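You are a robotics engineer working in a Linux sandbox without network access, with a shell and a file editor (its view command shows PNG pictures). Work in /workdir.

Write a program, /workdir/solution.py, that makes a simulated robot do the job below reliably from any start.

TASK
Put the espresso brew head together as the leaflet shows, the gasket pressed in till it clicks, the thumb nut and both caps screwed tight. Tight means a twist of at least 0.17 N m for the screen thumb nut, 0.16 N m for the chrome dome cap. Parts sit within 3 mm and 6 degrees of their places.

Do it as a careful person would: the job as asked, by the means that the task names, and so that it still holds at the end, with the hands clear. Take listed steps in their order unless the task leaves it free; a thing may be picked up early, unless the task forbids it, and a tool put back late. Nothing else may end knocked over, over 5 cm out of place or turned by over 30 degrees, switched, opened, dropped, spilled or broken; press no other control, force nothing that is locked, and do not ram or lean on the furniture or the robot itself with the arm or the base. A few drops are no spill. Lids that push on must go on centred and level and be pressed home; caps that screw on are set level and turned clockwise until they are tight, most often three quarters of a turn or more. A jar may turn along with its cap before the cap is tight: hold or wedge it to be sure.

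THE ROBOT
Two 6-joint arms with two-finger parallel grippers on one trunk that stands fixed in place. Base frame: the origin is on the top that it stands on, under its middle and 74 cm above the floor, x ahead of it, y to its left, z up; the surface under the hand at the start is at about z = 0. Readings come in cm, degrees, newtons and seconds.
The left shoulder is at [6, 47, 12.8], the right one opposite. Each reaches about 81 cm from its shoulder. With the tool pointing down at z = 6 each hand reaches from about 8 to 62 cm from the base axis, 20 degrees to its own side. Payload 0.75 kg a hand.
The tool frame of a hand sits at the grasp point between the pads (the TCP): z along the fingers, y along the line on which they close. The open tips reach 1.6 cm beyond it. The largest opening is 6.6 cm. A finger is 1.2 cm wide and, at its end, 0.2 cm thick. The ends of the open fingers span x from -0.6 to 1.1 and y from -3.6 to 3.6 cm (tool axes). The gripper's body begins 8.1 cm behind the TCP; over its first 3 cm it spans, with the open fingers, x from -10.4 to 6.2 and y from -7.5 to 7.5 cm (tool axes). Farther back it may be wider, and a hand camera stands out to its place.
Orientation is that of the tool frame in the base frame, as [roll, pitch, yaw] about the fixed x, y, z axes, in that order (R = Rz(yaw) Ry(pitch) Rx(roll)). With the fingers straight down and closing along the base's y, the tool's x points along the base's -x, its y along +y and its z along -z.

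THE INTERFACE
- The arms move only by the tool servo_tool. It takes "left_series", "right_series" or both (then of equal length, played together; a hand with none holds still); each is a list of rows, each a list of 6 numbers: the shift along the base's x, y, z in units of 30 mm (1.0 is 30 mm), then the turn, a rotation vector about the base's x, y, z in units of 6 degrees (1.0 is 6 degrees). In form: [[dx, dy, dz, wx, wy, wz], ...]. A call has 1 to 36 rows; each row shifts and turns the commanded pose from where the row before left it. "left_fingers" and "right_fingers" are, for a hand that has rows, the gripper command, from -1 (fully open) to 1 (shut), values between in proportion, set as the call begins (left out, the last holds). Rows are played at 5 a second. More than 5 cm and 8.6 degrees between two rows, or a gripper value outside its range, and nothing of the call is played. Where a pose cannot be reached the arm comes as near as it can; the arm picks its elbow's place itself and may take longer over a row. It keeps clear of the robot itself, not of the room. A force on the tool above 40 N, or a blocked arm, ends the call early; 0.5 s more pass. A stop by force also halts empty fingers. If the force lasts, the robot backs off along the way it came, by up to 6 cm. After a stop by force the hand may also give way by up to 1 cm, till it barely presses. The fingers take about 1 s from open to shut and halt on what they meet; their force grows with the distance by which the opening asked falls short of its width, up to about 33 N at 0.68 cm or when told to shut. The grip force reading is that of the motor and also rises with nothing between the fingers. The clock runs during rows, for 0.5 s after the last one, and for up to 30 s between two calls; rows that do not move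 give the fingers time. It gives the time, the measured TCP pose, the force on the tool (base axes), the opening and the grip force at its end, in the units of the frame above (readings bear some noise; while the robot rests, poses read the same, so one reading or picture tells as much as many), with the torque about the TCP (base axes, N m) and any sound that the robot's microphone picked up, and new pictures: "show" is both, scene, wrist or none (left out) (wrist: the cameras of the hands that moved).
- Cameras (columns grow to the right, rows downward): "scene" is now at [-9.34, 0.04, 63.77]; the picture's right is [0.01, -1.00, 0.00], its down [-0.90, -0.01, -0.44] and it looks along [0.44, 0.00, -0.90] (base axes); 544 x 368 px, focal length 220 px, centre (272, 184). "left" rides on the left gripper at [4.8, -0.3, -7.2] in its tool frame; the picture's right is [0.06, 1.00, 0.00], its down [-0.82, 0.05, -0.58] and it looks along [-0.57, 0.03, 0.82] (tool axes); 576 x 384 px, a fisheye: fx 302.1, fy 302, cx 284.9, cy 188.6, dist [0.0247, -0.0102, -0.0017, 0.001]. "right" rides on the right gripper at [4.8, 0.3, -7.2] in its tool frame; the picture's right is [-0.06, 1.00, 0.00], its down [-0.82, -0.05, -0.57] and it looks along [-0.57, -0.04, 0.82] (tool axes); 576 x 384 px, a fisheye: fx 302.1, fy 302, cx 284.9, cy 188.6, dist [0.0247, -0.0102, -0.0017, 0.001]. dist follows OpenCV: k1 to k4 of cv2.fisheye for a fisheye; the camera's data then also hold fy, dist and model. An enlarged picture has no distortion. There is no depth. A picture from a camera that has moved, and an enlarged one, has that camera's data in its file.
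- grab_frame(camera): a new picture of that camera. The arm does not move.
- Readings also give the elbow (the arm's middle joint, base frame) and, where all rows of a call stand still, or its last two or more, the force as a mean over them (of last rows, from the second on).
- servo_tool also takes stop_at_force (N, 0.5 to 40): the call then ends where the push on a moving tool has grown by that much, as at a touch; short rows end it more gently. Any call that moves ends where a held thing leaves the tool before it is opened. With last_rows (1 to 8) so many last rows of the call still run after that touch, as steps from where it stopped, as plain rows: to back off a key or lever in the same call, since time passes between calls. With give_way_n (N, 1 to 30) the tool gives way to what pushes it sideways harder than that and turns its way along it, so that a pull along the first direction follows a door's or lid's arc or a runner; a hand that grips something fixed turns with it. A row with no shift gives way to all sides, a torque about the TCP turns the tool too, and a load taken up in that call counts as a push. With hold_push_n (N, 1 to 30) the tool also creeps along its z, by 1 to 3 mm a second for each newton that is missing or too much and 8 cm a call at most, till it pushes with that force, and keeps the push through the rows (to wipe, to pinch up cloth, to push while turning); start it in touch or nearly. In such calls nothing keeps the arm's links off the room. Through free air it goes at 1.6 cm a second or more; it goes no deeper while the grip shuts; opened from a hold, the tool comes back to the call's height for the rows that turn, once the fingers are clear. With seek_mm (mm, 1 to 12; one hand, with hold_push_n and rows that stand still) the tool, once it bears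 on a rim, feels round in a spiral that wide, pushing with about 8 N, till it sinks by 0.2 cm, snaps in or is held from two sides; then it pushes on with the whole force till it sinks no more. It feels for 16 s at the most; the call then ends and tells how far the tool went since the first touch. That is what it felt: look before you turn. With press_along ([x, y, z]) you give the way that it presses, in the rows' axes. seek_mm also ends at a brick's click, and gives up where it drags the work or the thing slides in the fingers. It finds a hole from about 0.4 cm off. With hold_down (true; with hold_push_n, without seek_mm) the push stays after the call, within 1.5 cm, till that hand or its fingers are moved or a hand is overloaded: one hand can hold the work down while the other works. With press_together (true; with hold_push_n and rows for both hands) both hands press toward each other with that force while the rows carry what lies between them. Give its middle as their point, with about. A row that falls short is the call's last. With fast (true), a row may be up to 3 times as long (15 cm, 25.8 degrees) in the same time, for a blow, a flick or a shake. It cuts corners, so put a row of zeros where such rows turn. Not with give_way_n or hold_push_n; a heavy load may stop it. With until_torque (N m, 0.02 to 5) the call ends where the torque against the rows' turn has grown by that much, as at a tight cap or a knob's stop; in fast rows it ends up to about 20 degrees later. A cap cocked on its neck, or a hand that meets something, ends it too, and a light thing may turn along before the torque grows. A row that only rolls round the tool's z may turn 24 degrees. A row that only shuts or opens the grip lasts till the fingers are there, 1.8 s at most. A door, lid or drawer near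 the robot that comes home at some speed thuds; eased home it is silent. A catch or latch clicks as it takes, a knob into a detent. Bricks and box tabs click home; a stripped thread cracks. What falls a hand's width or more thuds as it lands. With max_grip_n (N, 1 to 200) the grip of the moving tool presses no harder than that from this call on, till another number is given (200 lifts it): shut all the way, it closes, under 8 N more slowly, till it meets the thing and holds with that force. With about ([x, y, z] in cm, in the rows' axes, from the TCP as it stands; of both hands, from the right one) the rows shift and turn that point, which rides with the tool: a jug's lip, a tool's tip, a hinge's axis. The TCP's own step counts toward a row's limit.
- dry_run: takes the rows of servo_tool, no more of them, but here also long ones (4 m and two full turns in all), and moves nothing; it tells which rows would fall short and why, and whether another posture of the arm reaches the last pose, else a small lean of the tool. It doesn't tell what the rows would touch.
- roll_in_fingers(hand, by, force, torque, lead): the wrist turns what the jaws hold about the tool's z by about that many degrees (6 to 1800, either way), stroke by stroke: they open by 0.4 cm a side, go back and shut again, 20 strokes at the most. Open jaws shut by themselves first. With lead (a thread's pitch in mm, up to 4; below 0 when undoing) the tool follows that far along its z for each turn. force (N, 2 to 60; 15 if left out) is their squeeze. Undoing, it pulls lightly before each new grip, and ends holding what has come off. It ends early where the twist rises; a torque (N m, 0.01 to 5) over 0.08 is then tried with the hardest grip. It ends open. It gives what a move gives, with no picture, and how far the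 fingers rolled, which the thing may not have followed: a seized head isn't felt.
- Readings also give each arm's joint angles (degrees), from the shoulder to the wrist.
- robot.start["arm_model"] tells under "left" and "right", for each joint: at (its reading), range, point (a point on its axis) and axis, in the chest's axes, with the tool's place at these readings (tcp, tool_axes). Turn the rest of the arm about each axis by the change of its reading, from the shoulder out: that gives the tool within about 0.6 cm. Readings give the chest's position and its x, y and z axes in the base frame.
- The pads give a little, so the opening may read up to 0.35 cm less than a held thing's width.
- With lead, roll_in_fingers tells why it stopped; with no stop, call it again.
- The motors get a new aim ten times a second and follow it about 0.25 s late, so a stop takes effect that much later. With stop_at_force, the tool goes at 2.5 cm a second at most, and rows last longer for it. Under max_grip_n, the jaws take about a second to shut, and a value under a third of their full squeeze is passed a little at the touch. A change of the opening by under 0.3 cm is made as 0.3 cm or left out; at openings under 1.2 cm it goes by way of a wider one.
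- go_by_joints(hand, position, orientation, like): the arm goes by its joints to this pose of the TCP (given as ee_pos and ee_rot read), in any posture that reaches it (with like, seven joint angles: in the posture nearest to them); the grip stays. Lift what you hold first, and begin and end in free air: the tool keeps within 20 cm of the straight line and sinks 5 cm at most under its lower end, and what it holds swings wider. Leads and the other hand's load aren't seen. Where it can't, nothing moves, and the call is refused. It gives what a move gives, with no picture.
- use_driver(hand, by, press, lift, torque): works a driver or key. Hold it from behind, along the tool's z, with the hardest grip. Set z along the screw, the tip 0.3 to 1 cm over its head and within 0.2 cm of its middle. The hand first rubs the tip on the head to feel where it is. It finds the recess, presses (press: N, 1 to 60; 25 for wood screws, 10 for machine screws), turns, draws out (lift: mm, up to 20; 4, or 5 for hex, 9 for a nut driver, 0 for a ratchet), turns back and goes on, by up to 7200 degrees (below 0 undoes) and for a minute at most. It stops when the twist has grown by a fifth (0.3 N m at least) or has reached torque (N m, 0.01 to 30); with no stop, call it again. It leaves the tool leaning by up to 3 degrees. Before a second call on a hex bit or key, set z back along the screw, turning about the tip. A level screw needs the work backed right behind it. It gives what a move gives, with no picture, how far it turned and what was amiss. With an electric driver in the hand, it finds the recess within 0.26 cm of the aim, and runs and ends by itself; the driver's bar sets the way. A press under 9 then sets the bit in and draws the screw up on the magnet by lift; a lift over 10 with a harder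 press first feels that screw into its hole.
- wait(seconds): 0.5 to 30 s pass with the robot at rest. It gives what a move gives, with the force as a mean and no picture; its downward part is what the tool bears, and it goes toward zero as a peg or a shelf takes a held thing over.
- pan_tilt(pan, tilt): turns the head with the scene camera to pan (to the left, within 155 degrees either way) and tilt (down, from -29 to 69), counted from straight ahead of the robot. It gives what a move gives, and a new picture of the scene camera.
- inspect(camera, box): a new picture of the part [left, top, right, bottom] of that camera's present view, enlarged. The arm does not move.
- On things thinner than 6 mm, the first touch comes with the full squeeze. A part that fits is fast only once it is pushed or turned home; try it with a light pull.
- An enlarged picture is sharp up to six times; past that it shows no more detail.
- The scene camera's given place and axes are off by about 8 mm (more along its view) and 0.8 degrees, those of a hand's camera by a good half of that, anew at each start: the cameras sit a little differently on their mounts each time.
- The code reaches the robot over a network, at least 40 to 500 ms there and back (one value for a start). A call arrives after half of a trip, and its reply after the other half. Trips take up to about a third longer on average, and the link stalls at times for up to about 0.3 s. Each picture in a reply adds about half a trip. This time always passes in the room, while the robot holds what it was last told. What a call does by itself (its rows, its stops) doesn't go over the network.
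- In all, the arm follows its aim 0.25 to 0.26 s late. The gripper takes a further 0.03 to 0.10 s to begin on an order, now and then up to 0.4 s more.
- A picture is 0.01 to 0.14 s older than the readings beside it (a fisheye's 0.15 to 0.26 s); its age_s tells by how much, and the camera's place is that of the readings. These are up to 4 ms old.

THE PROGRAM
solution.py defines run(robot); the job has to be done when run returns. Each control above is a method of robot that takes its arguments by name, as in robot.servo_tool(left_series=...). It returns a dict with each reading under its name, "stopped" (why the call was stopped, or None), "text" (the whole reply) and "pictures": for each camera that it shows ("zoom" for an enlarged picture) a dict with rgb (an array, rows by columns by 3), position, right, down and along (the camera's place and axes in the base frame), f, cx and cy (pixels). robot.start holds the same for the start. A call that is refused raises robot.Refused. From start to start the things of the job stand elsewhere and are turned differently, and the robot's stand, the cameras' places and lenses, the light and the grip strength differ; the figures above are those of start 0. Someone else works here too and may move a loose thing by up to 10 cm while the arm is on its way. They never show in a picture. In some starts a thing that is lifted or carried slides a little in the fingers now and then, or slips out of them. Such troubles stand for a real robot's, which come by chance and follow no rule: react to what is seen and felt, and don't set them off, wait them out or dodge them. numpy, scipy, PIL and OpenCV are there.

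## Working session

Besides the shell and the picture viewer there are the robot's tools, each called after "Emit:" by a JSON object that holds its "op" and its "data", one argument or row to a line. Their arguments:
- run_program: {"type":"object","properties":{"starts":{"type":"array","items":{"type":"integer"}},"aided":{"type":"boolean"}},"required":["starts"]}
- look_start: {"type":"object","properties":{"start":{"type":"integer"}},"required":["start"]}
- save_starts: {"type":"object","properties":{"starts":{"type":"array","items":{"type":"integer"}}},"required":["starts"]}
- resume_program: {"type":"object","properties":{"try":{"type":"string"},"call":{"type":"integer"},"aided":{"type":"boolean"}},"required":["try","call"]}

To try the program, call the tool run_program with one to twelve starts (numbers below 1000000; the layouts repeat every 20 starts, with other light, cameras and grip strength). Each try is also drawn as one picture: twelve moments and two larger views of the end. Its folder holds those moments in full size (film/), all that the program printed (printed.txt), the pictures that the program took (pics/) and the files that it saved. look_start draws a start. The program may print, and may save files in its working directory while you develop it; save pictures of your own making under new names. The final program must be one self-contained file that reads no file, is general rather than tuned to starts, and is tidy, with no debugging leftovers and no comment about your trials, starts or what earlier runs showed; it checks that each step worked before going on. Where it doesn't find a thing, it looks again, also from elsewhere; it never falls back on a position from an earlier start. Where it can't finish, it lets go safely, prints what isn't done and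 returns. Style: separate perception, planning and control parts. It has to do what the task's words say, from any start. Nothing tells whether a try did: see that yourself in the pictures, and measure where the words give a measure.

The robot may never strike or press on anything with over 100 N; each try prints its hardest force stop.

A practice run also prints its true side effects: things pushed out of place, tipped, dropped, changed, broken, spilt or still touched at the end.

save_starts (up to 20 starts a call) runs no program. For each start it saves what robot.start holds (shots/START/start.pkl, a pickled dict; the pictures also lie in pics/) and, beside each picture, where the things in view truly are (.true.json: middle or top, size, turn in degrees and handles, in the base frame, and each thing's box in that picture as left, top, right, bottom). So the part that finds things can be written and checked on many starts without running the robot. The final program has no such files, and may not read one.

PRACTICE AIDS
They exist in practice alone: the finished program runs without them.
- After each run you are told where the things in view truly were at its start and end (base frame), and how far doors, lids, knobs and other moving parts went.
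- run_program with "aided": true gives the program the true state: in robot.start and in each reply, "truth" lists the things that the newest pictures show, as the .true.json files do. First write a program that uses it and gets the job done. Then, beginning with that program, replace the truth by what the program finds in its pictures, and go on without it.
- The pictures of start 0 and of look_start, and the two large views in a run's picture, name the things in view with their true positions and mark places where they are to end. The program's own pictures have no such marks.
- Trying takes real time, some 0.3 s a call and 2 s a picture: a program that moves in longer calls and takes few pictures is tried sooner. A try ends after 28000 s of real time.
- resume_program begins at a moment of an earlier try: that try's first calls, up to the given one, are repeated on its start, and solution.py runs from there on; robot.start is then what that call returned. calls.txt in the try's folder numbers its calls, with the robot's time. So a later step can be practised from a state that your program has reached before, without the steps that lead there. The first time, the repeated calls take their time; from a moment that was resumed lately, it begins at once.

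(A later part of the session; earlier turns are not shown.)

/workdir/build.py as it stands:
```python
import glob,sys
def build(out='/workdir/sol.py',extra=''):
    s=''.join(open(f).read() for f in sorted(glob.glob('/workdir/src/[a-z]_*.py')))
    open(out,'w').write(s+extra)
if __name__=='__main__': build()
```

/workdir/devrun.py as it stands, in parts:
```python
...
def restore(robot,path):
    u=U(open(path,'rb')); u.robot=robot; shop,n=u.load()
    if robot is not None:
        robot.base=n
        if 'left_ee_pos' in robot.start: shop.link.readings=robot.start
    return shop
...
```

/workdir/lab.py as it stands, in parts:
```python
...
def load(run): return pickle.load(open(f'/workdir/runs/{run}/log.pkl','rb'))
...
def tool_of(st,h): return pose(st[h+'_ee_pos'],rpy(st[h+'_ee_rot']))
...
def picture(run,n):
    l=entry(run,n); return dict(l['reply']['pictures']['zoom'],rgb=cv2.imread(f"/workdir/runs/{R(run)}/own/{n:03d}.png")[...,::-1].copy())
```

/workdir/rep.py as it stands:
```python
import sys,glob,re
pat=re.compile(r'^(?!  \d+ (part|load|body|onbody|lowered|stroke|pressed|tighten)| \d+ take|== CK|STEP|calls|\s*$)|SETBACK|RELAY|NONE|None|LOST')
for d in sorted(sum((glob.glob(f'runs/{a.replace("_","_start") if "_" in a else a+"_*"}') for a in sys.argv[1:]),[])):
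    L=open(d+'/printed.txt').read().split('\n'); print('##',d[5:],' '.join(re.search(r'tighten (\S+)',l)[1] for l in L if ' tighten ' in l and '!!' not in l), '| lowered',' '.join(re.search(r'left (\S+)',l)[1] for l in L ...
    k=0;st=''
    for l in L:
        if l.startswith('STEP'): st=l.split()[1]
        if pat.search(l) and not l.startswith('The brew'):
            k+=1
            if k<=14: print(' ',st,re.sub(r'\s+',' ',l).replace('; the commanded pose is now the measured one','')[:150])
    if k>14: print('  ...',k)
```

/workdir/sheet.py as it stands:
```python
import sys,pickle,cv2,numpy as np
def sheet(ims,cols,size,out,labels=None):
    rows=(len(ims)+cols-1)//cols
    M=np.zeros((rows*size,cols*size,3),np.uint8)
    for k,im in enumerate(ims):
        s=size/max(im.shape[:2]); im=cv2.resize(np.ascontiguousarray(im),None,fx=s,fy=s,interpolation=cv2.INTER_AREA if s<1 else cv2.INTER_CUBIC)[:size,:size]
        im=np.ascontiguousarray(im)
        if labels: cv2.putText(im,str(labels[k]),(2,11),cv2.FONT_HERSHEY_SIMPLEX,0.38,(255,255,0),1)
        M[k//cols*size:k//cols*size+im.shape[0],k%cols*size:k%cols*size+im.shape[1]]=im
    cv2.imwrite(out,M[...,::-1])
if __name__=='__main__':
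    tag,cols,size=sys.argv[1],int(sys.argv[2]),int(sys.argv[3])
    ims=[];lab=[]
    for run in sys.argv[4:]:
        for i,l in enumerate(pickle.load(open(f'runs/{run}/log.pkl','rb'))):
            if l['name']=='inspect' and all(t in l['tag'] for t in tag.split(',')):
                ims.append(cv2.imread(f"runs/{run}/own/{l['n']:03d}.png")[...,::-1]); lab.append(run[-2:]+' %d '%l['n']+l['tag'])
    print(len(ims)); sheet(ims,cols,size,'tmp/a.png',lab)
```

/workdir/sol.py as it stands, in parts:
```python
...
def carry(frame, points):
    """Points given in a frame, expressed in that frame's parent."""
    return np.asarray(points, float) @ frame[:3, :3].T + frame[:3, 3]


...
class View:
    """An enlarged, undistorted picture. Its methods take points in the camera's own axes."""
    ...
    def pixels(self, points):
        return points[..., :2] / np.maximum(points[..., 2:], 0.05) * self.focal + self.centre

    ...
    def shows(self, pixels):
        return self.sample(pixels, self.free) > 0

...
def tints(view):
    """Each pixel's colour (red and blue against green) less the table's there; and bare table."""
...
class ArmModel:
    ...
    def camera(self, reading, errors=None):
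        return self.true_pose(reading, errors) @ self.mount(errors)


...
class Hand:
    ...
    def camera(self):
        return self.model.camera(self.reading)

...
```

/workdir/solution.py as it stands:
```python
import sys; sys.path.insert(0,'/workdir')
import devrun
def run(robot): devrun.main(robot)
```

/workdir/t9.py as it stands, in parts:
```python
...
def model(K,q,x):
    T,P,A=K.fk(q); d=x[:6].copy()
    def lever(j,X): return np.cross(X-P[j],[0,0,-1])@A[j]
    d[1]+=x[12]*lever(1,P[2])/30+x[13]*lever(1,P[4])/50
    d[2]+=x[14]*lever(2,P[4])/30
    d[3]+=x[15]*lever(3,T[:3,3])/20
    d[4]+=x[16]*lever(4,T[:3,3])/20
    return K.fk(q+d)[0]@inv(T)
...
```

Emit:
{"op": "run_program", "data": {
  "starts": [48,49,51,54,56,58,59,42,46,47,52,53],
  "aided": true
}}

```text
start 48: the program ran to its end; ended at 1122 s after 664 calls; force stops 0; side effects: none; picture: runs/037_start48/film.png
truly, at the start (base frame, cm): brew head body middle [36.7, -13.2, 4.1], turned 86.0 degrees; brass diffuser middle [20.0, 9.8, 0.8], turned 34.0 degrees; shower screen middle [41.8, 25.0, 0.6], turned 131.0 degrees; brass valve pin middle [27.2, -40.8, 2.0], turned -176.0 degrees; valve spring middle [19.1, -12.2, 1.2], turned -105.0 degrees; blue jet filter middle [27.7, -29.2, 2.0], turned 49.0 degrees; group gasket middle [35.0, 11.0, 0.8], turned 164.0 degrees; screen thumb nut middle [10.2, 10.7, 0.7], turned 29.0 degrees; chrome dome cap middle [21.7, -5.4, 1.7], turned -129.0 degrees; chrome dome cap middle [28.8, -46.5, 1.7], turned 1.0 degrees; leaflet middle [57.6, -15.6, 13.3], turned -85.0 degrees
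truly, at the end (base frame, cm): brew head body middle [36.5, -13.3, 4.1], turned 86.0 degrees; brass diffuser middle [36.1, -18.8, 6.0], turned 5.0 degrees; shower screen middle [36.1, -18.8, 6.4], turned 43.0 degrees; valve spring middle [36.7, -11.1, 7.8], turned -131.0 degrees; blue jet filter middle [37.1, -5.3, 7.0], turned 63.0 degrees; group gasket middle [36.1, -18.8, 6.0], turned 90.0 degrees; screen thumb nut middle [36.1, -18.8, 7.7], turned -31.0 degrees; chrome dome cap middle [37.0, -5.3, 8.3], turned -106.0 degrees; chrome dome cap middle [36.7, -11.1, 8.3], turned 49.0 degrees
                                                                                                                                                                                                                                                                                                                                                                                                                                                                                                                                                                                                                                                                                                                                                                                                                                                                                                                                                                                                                                                                                                                                                                                                                                                                                                                                                                                                                                                                                                                                                                                                                                                                                                                                                                                                                                                                    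                                                                                                                                                                                                                                                                                                                                                                                                                                                                                                                                                                                                                                                                                                     
calls 664 pics 119 cpu 96

start 49: the program ran to its end; ended at 1467 s after 738 calls; force stops 0; side effects: none; picture: runs/037_start49/film.png
truly, at the start (base frame, cm): brew head body middle [33.2, 1.8, 4.1], turned 2.0 degrees; brass diffuser middle [17.2, 21.2, 0.8], turned -33.0 degrees; shower screen middle [25.2, 25.4, 0.6], turned -83.0 degrees; brass valve pin middle [28.5, -9.4, 2.0], turned 37.0 degrees; valve spring middle [42.0, -10.3, 1.2], turned 39.0 degrees; blue jet filter middle [40.9, -32.7, 2.0], turned 130.0 degrees; group gasket middle [13.6, 1.3, 0.8], turned -156.0 degrees; screen thumb nut middle [39.7, 22.5, 0.7], turned -98.0 degrees; chrome dome cap middle [30.1, -31.4, 1.7], turned -54.0 degrees; chrome dome cap middle [45.9, -20.4, 1.7], turned -36.0 degrees; leaflet middle [61.5, 5.6, 13.3], turned -95.0 degrees
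truly, at the end (base frame, cm): brew head body middle [33.0, 3.2, 4.1], turned 5.0 degrees; brass diffuser middle [27.6, 2.7, 6.0], turned -26.0 degrees; shower screen middle [27.6, 2.7, 6.4], turned -96.0 degrees; brass valve pin middle [35.2, 3.3, 7.0], turned 42.0 degrees; valve spring middle [35.2, 3.3, 7.8], turned 13.0 degrees; blue jet filter middle [41.0, 3.8, 7.0], turned -137.0 degrees; group gasket middle [27.6, 2.7, 6.0], turned -138.0 degrees; screen thumb nut middle [27.6, 2.7, 7.7], turned -95.0 degrees; chrome dome cap middle [35.2, 3.4, 8.3], turned -33.0 degrees; chrome dome cap middle [41.0, 3.8, 8.3], turned 133.0 degrees
                                                                                                                                                                                                                                                                                                                                                                                                                                                                                                                                                                                                                                                                                                                                                                                                                                                                                                                                                                                                                                                                                                                                                                                                                                                                                                                                                                                                                                                                                                                                                                                                                                                                                                                                                                                                                  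                                                                                                                                                                                                                                                                                                                                                                                                                                                                                                                                                                                                                                                                                                                                                      
calls 738 pics 123 cpu 101

start 51: the program ran to its end; ended at 1174 s after 660 calls; force stops 0; side effects: none; picture: runs/037_start51/film.png
truly, at the start (base frame, cm): brew head body middle [27.8, -0.7, 4.1], turned -2.0 degrees; brass diffuser middle [5.8, 21.6, 0.8], turned 27.0 degrees; shower screen middle [33.6, 32.6, 0.6], turned 30.0 degrees; brass valve pin middle [3.8, -14.7, 2.0], turned 13.0 degrees; valve spring middle [33.5, -44.2, 1.2], turned 122.0 degrees; blue jet filter middle [37.4, -13.9, 2.0], turned 141.0 degrees; group gasket middle [27.3, 12.7, 0.8], turned -135.0 degrees; screen thumb nut middle [11.5, 4.5, 0.7], turned 24.0 degrees; chrome dome cap middle [13.4, -21.5, 1.7], turned 108.0 degrees; chrome dome cap middle [32.9, -29.3, 1.7], turned -153.0 degrees; leaflet middle [57.5, -5.9, 13.3], turned -93.0 degrees
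truly, at the end (base frame, cm): brew head body middle [27.7, -0.4, 4.1], turned -5.0 degrees; shower screen middle [22.2, 0.0, 6.4], turned -46.0 degrees; blue jet filter middle [35.6, -1.1, 7.0], turned 151.0 degrees; group gasket middle [22.2, 0.0, 6.0], turned -172.0 degrees; screen thumb nut middle [22.2, 0.0, 7.7], turned 3.0 degrees; chrome dome cap middle [35.6, -1.1, 8.3], turned 75.0 degrees; chrome dome cap middle [29.9, -0.6, 8.3], turned -126.0 degrees
                                                                                                                                                                                                                                                                                                                                                                                                                                                                                                                                                                                                                                                                                                                                                                                                                                                                                                                                                                                                                                                                                                                                                                                                                                                                                                                                                                                                                                                                                                                                                                                                                                                                                                                                                                                                                                                                                                                                                                                                       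                                                                                                                                                                                                                                                                                                                                                                                                                                                                                                                                                                  
calls 660 pics 112 cpu 87

start 54: the program ran to its end; ended at 989 s after 574 calls; force stops 0; side effects: none; picture: runs/037_start54/film.png
truly, at the start (base frame, cm): brew head body middle [28.5, -1.5, 4.1], turned -19.0 degrees; brass diffuser middle [20.3, 17.5, 0.8], turned -2.0 degrees; shower screen middle [26.5, 25.4, 0.6], turned -129.0 degrees; brass valve pin middle [27.9, -40.2, 2.0], turned -171.0 degrees; valve spring middle [15.8, -21.3, 1.2], turned 52.0 degrees; blue jet filter middle [32.3, -17.8, 2.0], turned 111.0 degrees; group gasket middle [35.7, 17.1, 0.8], turned -110.0 degrees; screen thumb nut middle [31.0, 35.6, 0.7], turned 44.0 degrees; chrome dome cap middle [37.9, -32.0, 1.7], turned 7.0 degrees; chrome dome cap middle [9.3, -15.9, 1.7], turned 62.0 degrees; leaflet middle [58.8, -13.0, 13.3], turned -84.0 degrees
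truly, at the end (base frame, cm): brew head body middle [28.4, -1.3, 4.1], turned -21.0 degrees; brass diffuser middle [23.3, 0.7, 6.0], turned -33.0 degrees; shower screen middle [23.2, 0.7, 6.4], turned -125.0 degrees; brass valve pin middle [30.4, -2.1, 7.0], turned -127.0 degrees; valve spring middle [30.5, -2.1, 7.8], turned 46.0 degrees; blue jet filter middle [35.8, -4.2, 7.0], turned 114.0 degrees; group gasket middle [23.3, 0.7, 6.0], turned -137.0 degrees; screen thumb nut middle [23.3, 0.7, 7.7], turned 27.0 degrees; chrome dome cap middle [30.4, -2.1, 8.3], turned 135.0 degrees; chrome dome cap middle [35.9, -4.2, 8.3], turned 97.0 degrees
                                                                                                                                                                                                                                                                                                                                                                                                                                                                                                                                                                                                                                                                                                                                                                                                                                                                                                                                                                                                                                                                                                                                                                                                                                                                                                                                                                                                                                                                                                                                                                                                                                                                                                                                                                                                          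                                                                                                                                                                                                                                                                                                                                                                                                                                                                                                                                                                                                                                                                                                                                                               
calls 574 pics 105 cpu 80

start 56: the program ran to its end; ended at 214 s after 125 calls; force stops 0; side effects: none; picture: runs/037_start56/film.png
truly, at the start (base frame, cm): brew head body middle [32.4, -5.3, 4.1], turned 75.0 degrees; brass diffuser middle [19.1, 1.8, 0.8], turned -168.0 degrees; shower screen middle [25.4, 13.1, 0.6], turned 45.0 degrees; brass valve pin middle [21.0, -35.1, 2.0], turned 129.0 degrees; valve spring middle [11.4, -23.1, 1.2], turned 157.0 degrees; blue jet filter middle [42.6, -21.3, 2.0], turned 150.0 degrees; group gasket middle [25.7, 28.5, 0.8], turned -144.0 degrees; screen thumb nut middle [14.7, 15.4, 0.7], turned 31.0 degrees; chrome dome cap middle [26.8, -29.6, 1.7], turned 168.0 degrees; chrome dome cap middle [32.6, -37.3, 1.7], turned -24.0 degrees; leaflet middle [56.3, -8.6, 13.3], turned -90.0 degrees
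truly, at the end (base frame, cm): brew head body middle [32.4, -5.3, 4.1], turned 75.0 degrees; brass diffuser middle [27.7, -6.1, 2.6], turned 174.0 degrees; shower screen middle [25.4, 13.1, 0.6], turned 45.0 degrees; brass valve pin middle [21.0, -35.1, 2.0], turned 129.0 degrees; valve spring middle [11.4, -23.1, 1.2], turned 157.0 degrees; blue jet filter middle [42.6, -21.3, 2.0], turned 150.0 degrees; group gasket middle [25.7, 28.5, 0.8], turned -144.0 degrees; screen thumb nut middle [14.7, 15.4, 0.7], turned 31.0 degrees; chrome dome cap middle [26.8, -29.6, 1.7], turned 168.0 degrees; chrome dome cap middle [32.6, -37.3, 1.7], turned -24.0 degrees
                                                                                                                                                                                                                                                                                                                                                                                                                                                                                                                                                                                                                                                                                                                                                                                                                                                                                                                                                                                                                                                                                                                                                                                                                                                                                                                                                                                                                                                                                                                                                                                                                                                                                                                                                                                                   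                                                                                                                                                                                                                                                                                                                                                                                                                                                                                                                                                                                                                                                                                                                                                                       
calls 125 pics 31 cpu 17

start 58: the program ran to its end; ended at 1472 s after 862 calls; force stops 0; side effects: none; picture: runs/037_start58/film.png
truly, at the start (base frame, cm): brew head body middle [36.2, 7.8, 4.1], turned 118.0 degrees; brass diffuser middle [9.8, 29.4, 0.8], turned -13.0 degrees; shower screen middle [17.8, 36.6, 0.6], turned 64.0 degrees; brass valve pin middle [45.3, -19.6, 2.0], turned 152.0 degrees; valve spring middle [20.4, -34.3, 1.2], turned -55.0 degrees; blue jet filter middle [43.5, -14.8, 2.0], turned -159.0 degrees; group gasket middle [20.5, 26.6, 0.8], turned -109.0 degrees; screen thumb nut middle [40.9, 31.1, 0.7], turned -8.0 degrees; chrome dome cap middle [37.6, -20.3, 1.7], turned 168.0 degrees; chrome dome cap middle [14.5, -17.4, 1.7], turned -142.0 degrees; leaflet middle [67.6, 7.4, 13.3], turned -90.0 degrees
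truly, at the end (base frame, cm): brew head body middle [36.2, 7.8, 4.1], turned 118.0 degrees; brass diffuser middle [38.8, 2.9, 6.0], turned 30.0 degrees; shower screen middle [38.8, 2.9, 6.4], turned 52.0 degrees; brass valve pin middle [35.2, 9.8, 7.0], turned -149.0 degrees; blue jet filter middle [32.5, 14.9, 7.0], turned -102.0 degrees; group gasket middle [38.8, 2.9, 6.0], turned -122.0 degrees; screen thumb nut middle [38.8, 2.9, 7.7], turned -51.0 degrees; chrome dome cap middle [35.2, 9.8, 8.3], turned -142.0 degrees; chrome dome cap middle [32.5, 14.9, 8.3], turned -34.0 degrees
                                                                                                                                                                                                                                                                                                                                                                                                                                                                                                                                                                                                                                                                                                                                                                                                                                                                                                                                                                                                                                                                                                                                                                                                                                                                                                                                                                                                                                                                                                                                                                                                                                                                                                                                                                                                                                                                        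                                                                                                                                                                                                                                                                                                                                                                                                                                                                                                                                                                                                                                                                                                
calls 862 pics 146 cpu 127

start 59: the program ran to its end; ended at 1128 s after 680 calls; force stops 0; side effects: none; picture: runs/037_start59/film.png
truly, at the start (base frame, cm): brew head body middle [28.3, 3.0, 4.1], turned 109.0 degrees; brass diffuser middle [31.4, 25.2, 0.8], turned 50.0 degrees; shower screen middle [40.8, 36.8, 0.6], turned -113.0 degrees; brass valve pin middle [40.7, -22.8, 2.0], turned -177.0 degrees; valve spring middle [10.5, -12.7, 1.2], turned 30.0 degrees; blue jet filter middle [54.9, -10.2, 2.0], turned 174.0 degrees; group gasket middle [47.6, 15.1, 0.8], turned -87.0 degrees; screen thumb nut middle [25.8, 35.8, 0.7], turned 152.0 degrees; chrome dome cap middle [47.4, -37.2, 1.7], turned -95.0 degrees; chrome dome cap middle [40.5, -38.3, 1.7], turned 50.0 degrees; leaflet middle [70.7, 8.6, 13.3], turned -93.0 degrees
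truly, at the end (base frame, cm): brew head body middle [28.2, 3.0, 4.1], turned 109.0 degrees; brass diffuser middle [30.0, -2.3, 6.0], turned 27.0 degrees; shower screen middle [29.9, -2.2, 6.4], turned 138.0 degrees; brass valve pin middle [27.5, 5.1, 7.0], turned -144.0 degrees; group gasket middle [29.9, -2.2, 6.0], turned -87.0 degrees; screen thumb nut middle [29.9, -2.2, 7.7], turned 97.0 degrees; chrome dome cap middle [25.6, 10.6, 8.3], turned 8.0 degrees; chrome dome cap middle [27.5, 5.1, 8.3], turned 110.0 degrees
                                                                                                                                                                                                                                                                                                                                                                                                                                                                                                                                                                                                                                                                                                                                                                                                                                                                                                                                                                                                                                                                                                                                                                                                                                                                                                                                                                                                                                                                                                                                                                                                                                                                                                                                                                                                                                                                                                                                         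                                                                                                                                                                                                                                                                                                                                                                                                                                                                                                                                                                                                                                
calls 680 pics 118 cpu 97

start 42: the program ran to its end; ended at 1053 s after 622 calls; force stops 0; side effects: none; picture: runs/037_start42/film.png
truly, at the start (base frame, cm): brew head body middle [29.2, -5.3, 4.1], turned -132.0 degrees; brass diffuser middle [9.8, 10.2, 0.8], turned 113.0 degrees; shower screen middle [27.1, 21.5, 0.6], turned -47.0 degrees; brass valve pin middle [20.7, -41.0, 2.0], turned -132.0 degrees; valve spring middle [13.1, -25.6, 1.2], turned -179.0 degrees; blue jet filter middle [13.4, -18.4, 2.0], turned 157.0 degrees; group gasket middle [34.4, 32.2, 0.8], turned 67.0 degrees; screen thumb nut middle [15.4, 21.2, 0.7], turned 10.0 degrees; chrome dome cap middle [30.0, -26.9, 1.7], turned 52.0 degrees; chrome dome cap middle [8.1, -31.3, 1.7], turned 15.0 degrees; leaflet middle [59.0, -5.9, 13.3], turned -97.0 degrees
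truly, at the end (base frame, cm): brew head body middle [29.1, -4.9, 4.1], turned -130.0 degrees; shower screen middle [32.6, -0.7, 6.4], turned -110.0 degrees; group gasket middle [32.6, -0.7, 6.0], turned 80.0 degrees; screen thumb nut middle [32.6, -0.7, 7.7], turned 4.0 degrees; chrome dome cap middle [27.7, -6.6, 8.3], turned 80.0 degrees; chrome dome cap middle [23.9, -11.1, 8.3], turned 63.0 degrees
                                                                                                                                                                                                                                                                                                                                                                                                                                                                                                                                                                                                                                                                                                                                                                                                                                                                                                                                                                                                                                                                                                                                                                                                                                                                                                                                                                                                                                                                                                                                                                                                                                                                                                                                                                                                                                                                                                                                                                                                                                                                    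                                                                                                                                                                                                                                                                                                                                                                                                                                                                                                     
calls 622 pics 112 cpu 82

start 46: the program ran to its end; ended at 1502 s after 742 calls; force stops 0; side effects: none; picture: runs/037_start46/film.png
truly, at the start (base frame, cm): brew head body middle [31.7, -7.0, 4.1], turned -163.0 degrees; brass diffuser middle [15.1, 15.0, 0.8], turned 171.0 degrees; shower screen middle [42.8, 29.3, 0.6], turned 96.0 degrees; brass valve pin middle [17.8, -40.6, 2.0], turned -107.0 degrees; valve spring middle [13.8, -25.6, 1.2], turned 176.0 degrees; blue jet filter middle [23.2, -41.3, 2.0], turned -85.0 degrees; group gasket middle [29.2, 9.6, 0.8], turned -57.0 degrees; screen thumb nut middle [32.3, 21.7, 0.7], turned 98.0 degrees; chrome dome cap middle [37.8, -32.9, 1.7], turned 132.0 degrees; chrome dome cap middle [10.0, -2.4, 1.7], turned -20.0 degrees; leaflet middle [58.7, -11.2, 13.3], turned -87.0 degrees
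truly, at the end (base frame, cm): brew head body middle [31.6, -7.7, 4.1], turned -166.0 degrees; brass diffuser middle [37.0, -6.4, 6.0], turned 120.0 degrees; shower screen middle [37.0, -6.4, 6.4], turned -28.0 degrees; group gasket middle [37.0, -6.4, 6.0], turned -166.0 degrees; screen thumb nut middle [37.0, -6.4, 7.7], turned -21.0 degrees; chrome dome cap middle [29.5, -8.2, 8.3], turned 167.0 degrees; chrome dome cap middle [23.9, -9.6, 8.3], turned -79.0 degrees
                                                                                                                                                                                                                                                                                                                                                                                                                                                                                                                                                                                                                                                                                                                                                                                                                                                                                                                                                                                                                                                                                                                                                                                                                                                                                                                                                                                                                                                                                                                                                                                                                                                                                                                                                                                                                                                                                                                                                                                                 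                                                                                                                                                                                                                                                                                                                                                                                                                                                                                                                                                                       
calls 742 pics 130 cpu 104

start 47: the program ran to its end; ended at 1485 s after 722 calls; force stops 0; side effects: none; picture: runs/037_start47/film.png
truly, at the start (base frame, cm): brew head body middle [33.6, -6.9, 4.1], turned 96.0 degrees; brass diffuser middle [15.1, 22.7, 0.8], turned 6.0 degrees; shower screen middle [36.0, 42.9, 0.6], turned 163.0 degrees; brass valve pin middle [15.1, -20.5, 2.0], turned -22.0 degrees; valve spring middle [32.1, -23.3, 1.2], turned -82.0 degrees; blue jet filter middle [16.9, -9.3, 2.0], turned -18.0 degrees; group gasket middle [33.7, 34.6, 0.8], turned -45.0 degrees; screen thumb nut middle [28.7, 20.5, 0.7], turned 131.0 degrees; chrome dome cap middle [15.9, -32.4, 1.7], turned -94.0 degrees; chrome dome cap middle [17.8, 3.4, 1.7], turned -34.0 degrees; leaflet middle [60.5, 10.3, 13.3], turned -90.0 degrees
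truly, at the end (base frame, cm): brew head body middle [33.5, -6.9, 4.1], turned 96.0 degrees; brass diffuser middle [34.1, -12.3, 6.0], turned -21.0 degrees; shower screen middle [34.1, -12.4, 6.4], turned 123.0 degrees; brass valve pin middle [33.3, -4.7, 7.0], turned -37.0 degrees; valve spring middle [33.3, -4.8, 7.8], turned -67.0 degrees; blue jet filter middle [32.8, 1.1, 7.0], turned 62.0 degrees; group gasket middle [34.1, -12.4, 6.0], turned -51.0 degrees; screen thumb nut middle [34.1, -12.4, 7.7], turned 54.0 degrees; chrome dome cap middle [33.3, -4.7, 8.3], turned -90.0 degrees; chrome dome cap middle [32.8, 1.1, 8.3], turned -80.0 degrees
                                                                                                                                                                                                                                                                                                                                                                                                                                                                                                                                                                                                                                                                                                                                                                                                                                                                                                                                                                                                                                                                                                                                                                                                                                                                                                                                                                                                                                                                                                                                                                                                                                                                                                                                                                                                       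                                                                                                                                                                                                                                                                                                                                                                                                                                                                                                                                                                                                                                                                                                                                                                 
calls 722 pics 125 cpu 105

start 52: the program ran to its end; ended at 753 s after 401 calls; force stops 0; side effects: none; picture: runs/037_start52/film.png
truly, at the start (base frame, cm): brew head body middle [22.2, 2.1, 4.1], turned 47.0 degrees; brass diffuser middle [30.8, 22.1, 0.8], turned 86.0 degrees; shower screen middle [34.0, 32.1, 0.6], turned 54.0 degrees; brass valve pin middle [41.3, -7.7, 2.0], turned -166.0 degrees; valve spring middle [11.7, -32.2, 1.2], turned 6.0 degrees; blue jet filter middle [15.6, -15.0, 2.0], turned 109.0 degrees; group gasket middle [7.8, 25.6, 0.8], turned -73.0 degrees; screen thumb nut middle [42.3, 3.1, 0.7], turned 24.0 degrees; chrome dome cap middle [32.8, -31.5, 1.7], turned -135.0 degrees; chrome dome cap middle [38.3, -17.3, 1.7], turned 66.0 degrees; leaflet middle [58.2, -4.6, 13.3], turned -81.0 degrees
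truly, at the end (base frame, cm): brew head body middle [22.0, 2.4, 4.1], turned 45.0 degrees; brass diffuser middle [18.1, -1.6, 6.0], turned 68.0 degrees; shower screen middle [18.1, -1.6, 6.4], turned 53.0 degrees; brass valve pin middle [23.6, 4.0, 7.0], turned 126.0 degrees; valve spring middle [11.7, -32.2, 1.2], turned 6.0 degrees; blue jet filter middle [15.6, -15.0, 2.0], turned 109.0 degrees; group gasket middle [18.1, -1.6, 6.0], turned -67.0 degrees; screen thumb nut middle [18.1, -1.6, 7.7], turned 72.0 degrees; chrome dome cap middle [32.8, -31.5, 1.7], turned -135.0 degrees; chrome dome cap middle [38.3, -17.3, 1.7], turned 66.0 degrees
                                                                                                                                                                                                                                                                                                                                                                                                                                                                                                                                                                                                                                                                                                                                                                                                                                                                                                                                                                                                                                                                                                                                                                                                                                                                                                                                                                                                                                                                                                                                                                                                                                                                                                                                                                                                          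                                                                                                                                                                                                                                                                                                                                                                                                                                                                                                                                                                                                                                                                                                                                                                
calls 401 pics 76 cpu 49

start 53: the program ran to its end; ended at 845 s after 446 calls; force stops 0; side effects: none; picture: runs/037_start53/film.png
truly, at the start (base frame, cm): brew head body middle [27.2, -17.6, 4.1], turned -174.0 degrees; brass diffuser middle [22.0, 5.7, 0.8], turned 26.0 degrees; shower screen middle [35.0, -5.1, 0.6], turned 19.0 degrees; brass valve pin middle [27.1, -44.0, 2.0], turned 141.0 degrees; valve spring middle [1.1, -27.6, 1.2], turned 56.0 degrees; blue jet filter middle [30.7, -29.9, 2.0], turned -179.0 degrees; group gasket middle [25.7, 21.0, 0.8], turned -123.0 degrees; screen thumb nut middle [6.2, 23.5, 0.7], turned 28.0 degrees; chrome dome cap middle [18.8, -0.6, 1.7], turned -20.0 degrees; chrome dome cap middle [25.0, -34.2, 1.7], turned -65.0 degrees; leaflet middle [54.3, -14.4, 13.3], turned -95.0 degrees
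truly, at the end (base frame, cm): brew head body middle [27.1, -17.9, 4.1], turned -175.0 degrees; brass diffuser middle [32.6, -17.4, 6.0], turned 0.0 degrees; shower screen middle [32.6, -17.5, 6.4], turned 11.0 degrees; brass valve pin middle [25.0, -18.1, 7.0], turned -172.0 degrees; valve spring middle [1.1, -27.6, 1.2], turned 56.0 degrees; blue jet filter middle [30.7, -29.9, 2.0], turned -179.0 degrees; group gasket middle [32.6, -17.5, 6.0], turned -158.0 degrees; screen thumb nut middle [32.6, -17.5, 7.7], turned 20.0 degrees; chrome dome cap middle [18.8, -0.6, 1.7], turned -20.0 degrees; chrome dome cap middle [25.0, -34.2, 1.7], turned -65.0 degrees
                                                                                                                                                                                                                                                                                                                                                                                                                                                                                                                                                                                                                                                                                                                                                                                                                                                                                                                                                                                                                                                                                                                                                                                                                                                                                                                                                                                                                                                                                                                                                                                                                                                                                                                                                                                               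                                                                                                                                                                                                                                                                                                                                                                                                                                                                                                                                                                                                                                                                                                                                                                           
calls 446 pics 86 cpu 58
```

```bash
cd /workdir; python3 rep.py 037
```

```text
## 037_start42 0.30 0.30 0.29 | lowered -0.14 0.96 -0.42 0.53 0.25 -0.02 -0.16 -0.05 0.38 0.29
  1  111 part 0.00 SETBACK T[19.5, 20.1] z[0.0, 1.2] tilt0
  1 screen on the stud: the shower screen is not where it was seen
  1  111 SEARCH shower screen [26.99 21.49 3.37]
  1  !! call 138 play<seek<insert<do ['the left tool went since the first touch: [0.04, -0.06, -0.21]']
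  1  138 SEEK [32.85 -1.1 5.55]
  2  !! call 208 play<nudge<step_down<press ['heard: snap']
  5  367 SEARCH valve spring [27.87 -6.4 13.27]
  8  617 body NONE [0.98 0.36] [108, 406] T[29.1, -4.9] z[0.0, 8.1] tilt0 yaw-130.0
## 037_start46 0.30 0.31 0.30 | lowered 0.49 -0.05 0.53 1.21 -0.11 0.56 0.53 0.70 0.76 0.81 0.42 -0.05 -0.09 -0.00 0.29 0.26
    !! call 1 play<follow<survey<run ['left hand out of reach, approached as far as the arm can: row 3 (row 3: joint 5 at its end (1 is at the shoulder);
  0 diffuser on the stud: the arm does not get there
  0  76 take left brass diffuser [15.03 14.9 0. ] RELAY twist 0 lean 0 cost 5.0
  0  102 PUT DOWN left [16.91 3.07 6.02]
  1  144 take left shower screen [42.58 29.33 0. ] RELAY twist 0 lean 0 cost 5.0
  1  170 PUT DOWN left [16.76 5.14 5.96]
  1  !! call 201 play<seek<insert<do ['the right tool went since the first touch: [-0.05, -0.12, -1.36]', 'stopped in row 2 (right hand): it sank and bear
  1  201 SEEK [36.76 -5.51 5.81]
  2  !! call 255 play<nudge<step_down<press ['heard: snap']
  3  261 take left thumb nut [32.04 21.48 0. ] RELAY twist 0 lean 0 cost 5.0
  3  291 PUT DOWN left [16.89 5.32 5.87]
  5 spring over the pin: the valve spring is not where it was seen
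  5 DOUBT: it does not sit in its place
## 037_start47 0.36 0.30 0.34 | lowered 0.44 -0.17 0.49 1.03 0.41 -0.29 0.50 0.49 0.33 -0.22 0.04 -0.20 0.28 0.22
  0  59 take left brass diffuser [14.88 22.54 0. ] RELAY twist 0 lean 0 cost 5.0
  0  85 PUT DOWN left [20.97 -2.96 5.96]
  1  131 take left shower screen [36.04 42.66 0. ] RELAY twist -75 lean 0 cost 5.8
  1  157 PUT DOWN left [14.9 -3.05 5.85]
  1  !! call 183 play<seek<insert<do ['the right tool went since the first touch: [0.04, -0.03, -1.24]', 'stopped in row 2 (right hand): it sank and bears
  1  183 SEEK [ 34.06 -12.42 5.74]
  2  191 take left group gasket [33.26 34.39 0. ] RELAY twist -45 lean 0 cost 5.5
  2  218 PUT DOWN left [17.41 -3.53 6.33]
  2  !! call 265 play<nudge<step_down<press ['heard: snap']
  3  271 take left thumb nut [28.53 20.68 0. ] RELAY twist -15 lean 0 cost 5.2
  3  296 PUT DOWN left [14.99 -3.06 5.8 ]
  8  717 body NONE [0.77 0.46] [91, 544] T[33.5, -6.9] z[0.0, 8.1] tilt0 yaw96.0
## 037_start48 0.30 0.29 0.28 | lowered -0.10 0.55 1.02 0.61 -0.05 0.55 0.33 -0.05 0.52 -0.06 0.37 0.28
  1  97 take left shower screen [41.4 25.35 0. ] RELAY twist -60 lean 0 cost 5.7
  1  126 PUT DOWN left [16.99 2.85 6.1 ]
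  1  137 part 0.00 SETBACK T[10.0, 1.3] z[0.0, 1.2] tilt0
  1 screen on the stud: the shower screen is not where it was seen
  1  137 SEARCH shower screen [16.77 2.65 3.28]
  1  !! call 176 play<seek<insert<do ['the right tool went since the first touch: [-0.02, 0.03, -1.19]', 'stopped in row 2 (right hand): it sank and bears
  1  176 SEEK [ 36.14 -18.39 5.76]
  2  184 take left group gasket [34.65 11.64 0. ] RELAY twist 0 lean 0 cost 5.0
  2  208 PUT DOWN left [27.41 6.64 6.54]
  2  !! call 251 play<nudge<step_down<press ['heard: snap']
  5 DOUBT: it does not sit in its place
  8  659 body NONE [0.74 0.42] [81, 486] T[36.5, -13.3] z[0.0, 8.1] tilt0 yaw86.0
## 037_start49 0.29 0.29 0.30 | lowered 2.46 1.07 0.05 0.42 0.30 -0.21 -0.10 0.48 -0.11 0.56 0.50 0.27
  0  !! call 88 play<seek<insert<do ['the left tool went since the first touch: [-0.14, 0.25, -0.02]']
  0  88 SEEK [27.49 1.9 5.16]
  1  !! call 124 play<seek<insert<do ['the left tool went since the first touch: [-0.01, 0.12, -1.26]', 'stopped in row 2 (left hand): it sank and bears a
  1  124 SEEK [27.47 2.05 5.83]
  2  !! call 181 play<nudge<step_down<lower ['heard: snap']
  5 DOUBT: it does not sit in its place
  6  395 take right jet filter [ 40.63 -32.5 0. ] RELAY twist 0 lean 0 cost 7.0
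  6  421 PUT DOWN right [13. -8.96 8.24]
  6 filter into the end port: the arm does not get there
  7  527 body NONE [0.75 0.58] [130, 1468] T[33.0, 2.2] z[0.0, 8.1] tilt0 yaw0.0
  7  585 body NONE [0.76 0.58] [126, 925] T[33.0, 2.2] z[0.0, 8.1] tilt0 yaw0.0
  8  589 take right dome cap [ 45.62 -20.25 0. ] RELAY twist -120 lean 0 cost 12.3
  8  619 PUT DOWN right [14.76 -3.25 6.86]
  8  !! call 684 play<follow<regrip<screw ['left hand out of reach, approached as far as the arm can: row 16 (row 16: the arm is stretched; short by 0.2 c
  ... 17
## 037_start51 0.32 0.31 0.30 | lowered -0.15 1.02 -0.14 0.50 0.36 1.61 -0.04 0.04 -0.17 0.34 0.35
    !! call 1 play<follow<survey<run ['left hand out of reach, approached as far as the arm can: row 3 (row 3: joint 5 at its end (1 is at the shoulder);
  0  67 part 0.00 SETBACK T[-1.4, 19.7] z[0.0, 1.6] tilt0
  0 diffuser on the stud: the brass diffuser is not where it was seen
  0  67 SEARCH brass diffuser [ 5.77 21.14 3.96]
  1  !! call 137 play<seek<insert<do ['the left tool went since the first touch: [-0.02, 0.07, -1.22]', 'stopped in row 2 (left hand): it sank and bears a
  1  137 SEEK [22.6 -0.56 5.79]
  2  !! call 191 play<nudge<step_down<press ['heard: snap']
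  5 DOUBT: it does not sit in its place
## 037_start52 0.29 | lowered -0.19 -0.00 -0.43 0.50 0.39 -0.09
  2  !! call 178 play<nudge<step_down<press ['heard: snap']
  5  349 SEARCH valve spring [23.81 4.28 12.91]
  5 Stopped at 'spring over the pin': no valve spring was found within reach.
  5 Not done: spring over the pin; filter into the end port; cap on the middle port; cap on the end port
## 037_start53 0.31 | lowered -0.14 -0.22 0.43 0.03 0.53 0.48 0.64 -0.23
    !! call 1 play<follow<survey<run ['left hand out of reach, approached as far as the arm can: row 2 (row 2: the arm is stretched; short by 1.9 cm and 
  2  129 take left group gasket [26.12 20.87 0. ] RELAY twist 0 lean 0 cost 5.0
  2  155 PUT DOWN left [31.09 2.09 6.13]
  2  !! call 200 play<nudge<step_down<press ['heard: snap']
  3  206 take left thumb nut [ 6.46 23.73 0. ] RELAY twist 0 lean 0 cost 5.0
  3  232 PUT DOWN left [31.01 1.19 5.96]
  5  396 SEARCH valve spring [ 25.08 -17.89 13.21]
  5 Stopped at 'spring over the pin': no valve spring was found within reach.
  5 Not done: spring over the pin; filter into the end port; cap on the middle port; cap on the end port
## 037_start54 0.30 0.32 0.44 | lowered 2.31 1.00 -0.30 0.51 0.38 -0.08 -0.01 0.02 0.34 0.31
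  0  !! call 83 play<seek<insert<do ['the left tool went since the first touch: [0.01, -0.07, -0.06]']
  0  83 SEEK [23.9 0.19 5.04]
  1  !! call 112 play<seek<insert<do ['the left tool went since the first touch: [0.0, 0.01, -1.2]', 'stopped in row 2 (left hand): it sank and bears agai
  1  112 SEEK [23.85 0.35 5.71]
  2  !! call 168 play<nudge<step_down<press ['heard: snap']
## 037_start56  | lowered 
    !! call 1 play<follow<survey<run ['left hand out of reach, approached as far as the arm can: row 3 (row 3: joint 5 at its end (1 is at the shoulder);
  0  !! call 75 play<follow<travel<hover ['heard: thud', 'stopped in row 12 (right hand): the held thing left the tool']
  0 diffuser on the stud: the brass diffuser has gone astray
  0  75 SEARCH brass diffuser [31.54 -9.88 15.64]
  0 Stopped at 'diffuser on the stud': no brass diffuser was found within reach.
  0 Not done: diffuser on the stud; screen on the stud; gasket round the screen; thumb nut on the stud; pin into the middle port; spring over the pin; fil
## 037_start58 0.32 0.32 0.30 | lowered -0.08 0.94 -0.01 0.54 0.35 0.46 1.81 1.78 1.81 -0.11 0.47 -0.15 0.41 0.01 0.47 0.59 0.46 0.31
  0  67 part 0.00 SETBACK T[1.5, 31.2] z[0.0, 1.6] tilt0
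  0 diffuser on the stud: the brass diffuser is not where it was seen
  0  67 SEARCH brass diffuser [ 9.07 29.29 3.78]
  0  !! call 90 play<follow<travel<hover ['heard: thud', 'stopped in row 15 (left hand): the held thing left the tool']
  0 diffuser on the stud: the brass diffuser has gone astray
  0  90 SEARCH brass diffuser [10.03 11.89 16.92]
  1  !! call 158 play<seek<insert<do ['the left tool went since the first touch: [-0.02, 0.01, -1.23]', 'stopped in row 2 (left hand): it sank and bears a
  1  158 SEEK [38.3 3.16 5.68]
  2  !! call 206 play<nudge<step_down<press ['heard: snap']
  4  346 take right valve pin [ 44.99 -19.39 0. ] RELAY twist 0 lean 0 cost 5.0
  4  376 PUT DOWN right [18.92 -1.13 8.11]
  5  463 take right valve spring [ 19.95 -34.53 0. ] RELAY twist 15 lean 0 cost 5.2
  5  489 PUT DOWN right [19.13 -0.92 6.88]
  6  532 take right jet filter [ 43.2 -14.7 0. ] RELAY twist 0 lean 0 cost 5.0
  ... 20
## 037_start59 0.33 0.30 0.33 | lowered -0.06 -0.18 -0.05 0.54 0.35 -0.18 -0.03 0.09 0.35 0.47 0.25
  2  !! call 183 play<nudge<step_down<press ['heard: snap']
  3  195 part 0.00 SETBACK T[19.1, 40.4] z[0.0, 1.4] tilt0
  3 thumb nut on the stud: the thumb nut is not where it was seen
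  3  195 SEARCH thumb nut [25.67 36.08 3.67]
  5  373 SEARCH valve spring [27.51 5.24 12.93]
  8  557 take right dome cap [ 47.29 -37.05 0. ] RELAY twist 0 lean 0 cost 5.0
  8  583 PUT DOWN right [14.97 -2.93 6.72]
```

```bash
cd /workdir; cat > y2.py <<'EOF'
from lab import *
import devrun
ims=[];lab=[]
for s,p in((52,(11.7,-32.2)),(53,(1.1,-27.6)),(42,(13.1,-25.6)),(59,(10.5,-12.7))):
    run=f'037_start{s}'; shop=devrun.restore(None,f'runs/{run}/ck_0.pkl')
    print(s,[(sp.kind.name,round(sp.score,2),round(sp.sharpness,1)) for sp in shop.table.spots if norm(sp.place[:2]-p)<3])
    for l in load(run):
        if l['name']=='inspect' and ('survey' in l['tag'] and 'calibrate' not in l['tag'] or 'search' in l['tag']) and l['args']['camera']=='right':
            h=shop.hands[1]; cam=h.model.camera(tool_of(l['state'],'right')); v=View(picture(run,l['n']))
            c=carry(inv(cam),np.r_[p,1.2]); u=v.pixels(c)
            if c[2]>0 and v.shows(u[None])[0]:
                r=int(4*v.focal/c[2]); im=cv2.getRectSubPix(picture(run,l['n'])['rgb'],(2*r,2*r),tuple(map(float,u)))
                tint,bare=tints(v); m=cv2.getRectSubPix(bare.astype(np.uint8)*255,(2*r,2*r),tuple(map(float,u)))
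                ims+=[im,np.dstack([m]*3)]; lab+=[f"{s} {l['n']} {v.focal/c[2]:.1f}",'']
sheet(ims,10,128,'tmp/a.png',lab)
EOF
python3 y2.py
```

```text
52 [('shower screen', np.float32(0.04), np.float64(5.1)), ('valve spring', np.float32(0.1), np.float64(5.2)), ('dome cap', np.float32(0.07), np.float64(5.3)), ('shower screen', np.float32(0.06), np.float64(8.5)), ('valve spring', np.float32(0.23), np.float64(8.5)), ('dome cap', np.float32(0.17), np.float64(8.6)), ('shower screen', np.float32(0.05), np.float64(9.6)), ('valve spring', np.float32(0.13), np.float64(9.6)), ('dome cap', np.float32(0.18), np.float64(9.6))]
53 [('shower screen', np.float32(0.07), np.float64(7.8)), ('valve spring', np.float32(0.17), np.float64(7.9)), ('dome cap', np.float32(0.09), np.float64(7.9)), ('valve spring', np.float32(0.2), np.float64(7.8)), ('dome cap', np.float32(0.07), np.float64(7.8))]
42 [('shower screen', np.float32(0.06), np.float64(5.7)), ('valve spring', np.float32(0.14), np.float64(5.8)), ('dome cap', np.float32(0.06), np.float64(5.9)), ('shower screen', np.float32(0.06), np.float64(7.5)), ('valve spring', np.float32(0.08), np.float64(7.5)), ('dome cap', np.float32(0.09), np.float64(7.6)), ('valve spring', np.float32(0.09), np.float64(8.8)), ('dome cap', np.float32(0.13), np.float64(8.8)), ('shower screen', np.float32(0.05), np.float64(11.0)), ('valve spring', np.float32(0.27), np.float64(11.0)), ('dome cap', np.float32(0.13), np.float64(11.0))]
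59 [('valve spring', np.float32(0.05), np.float64(7.7)), ('dome cap', np.float32(0.2), np.float64(7.7)), ('shower screen', np.float32(0.06), np.float64(9.0)), ('valve spring', np.float32(0.14), np.float64(9.0)), ('dome cap', np.float32(0.13), np.float64(9.0))]
```

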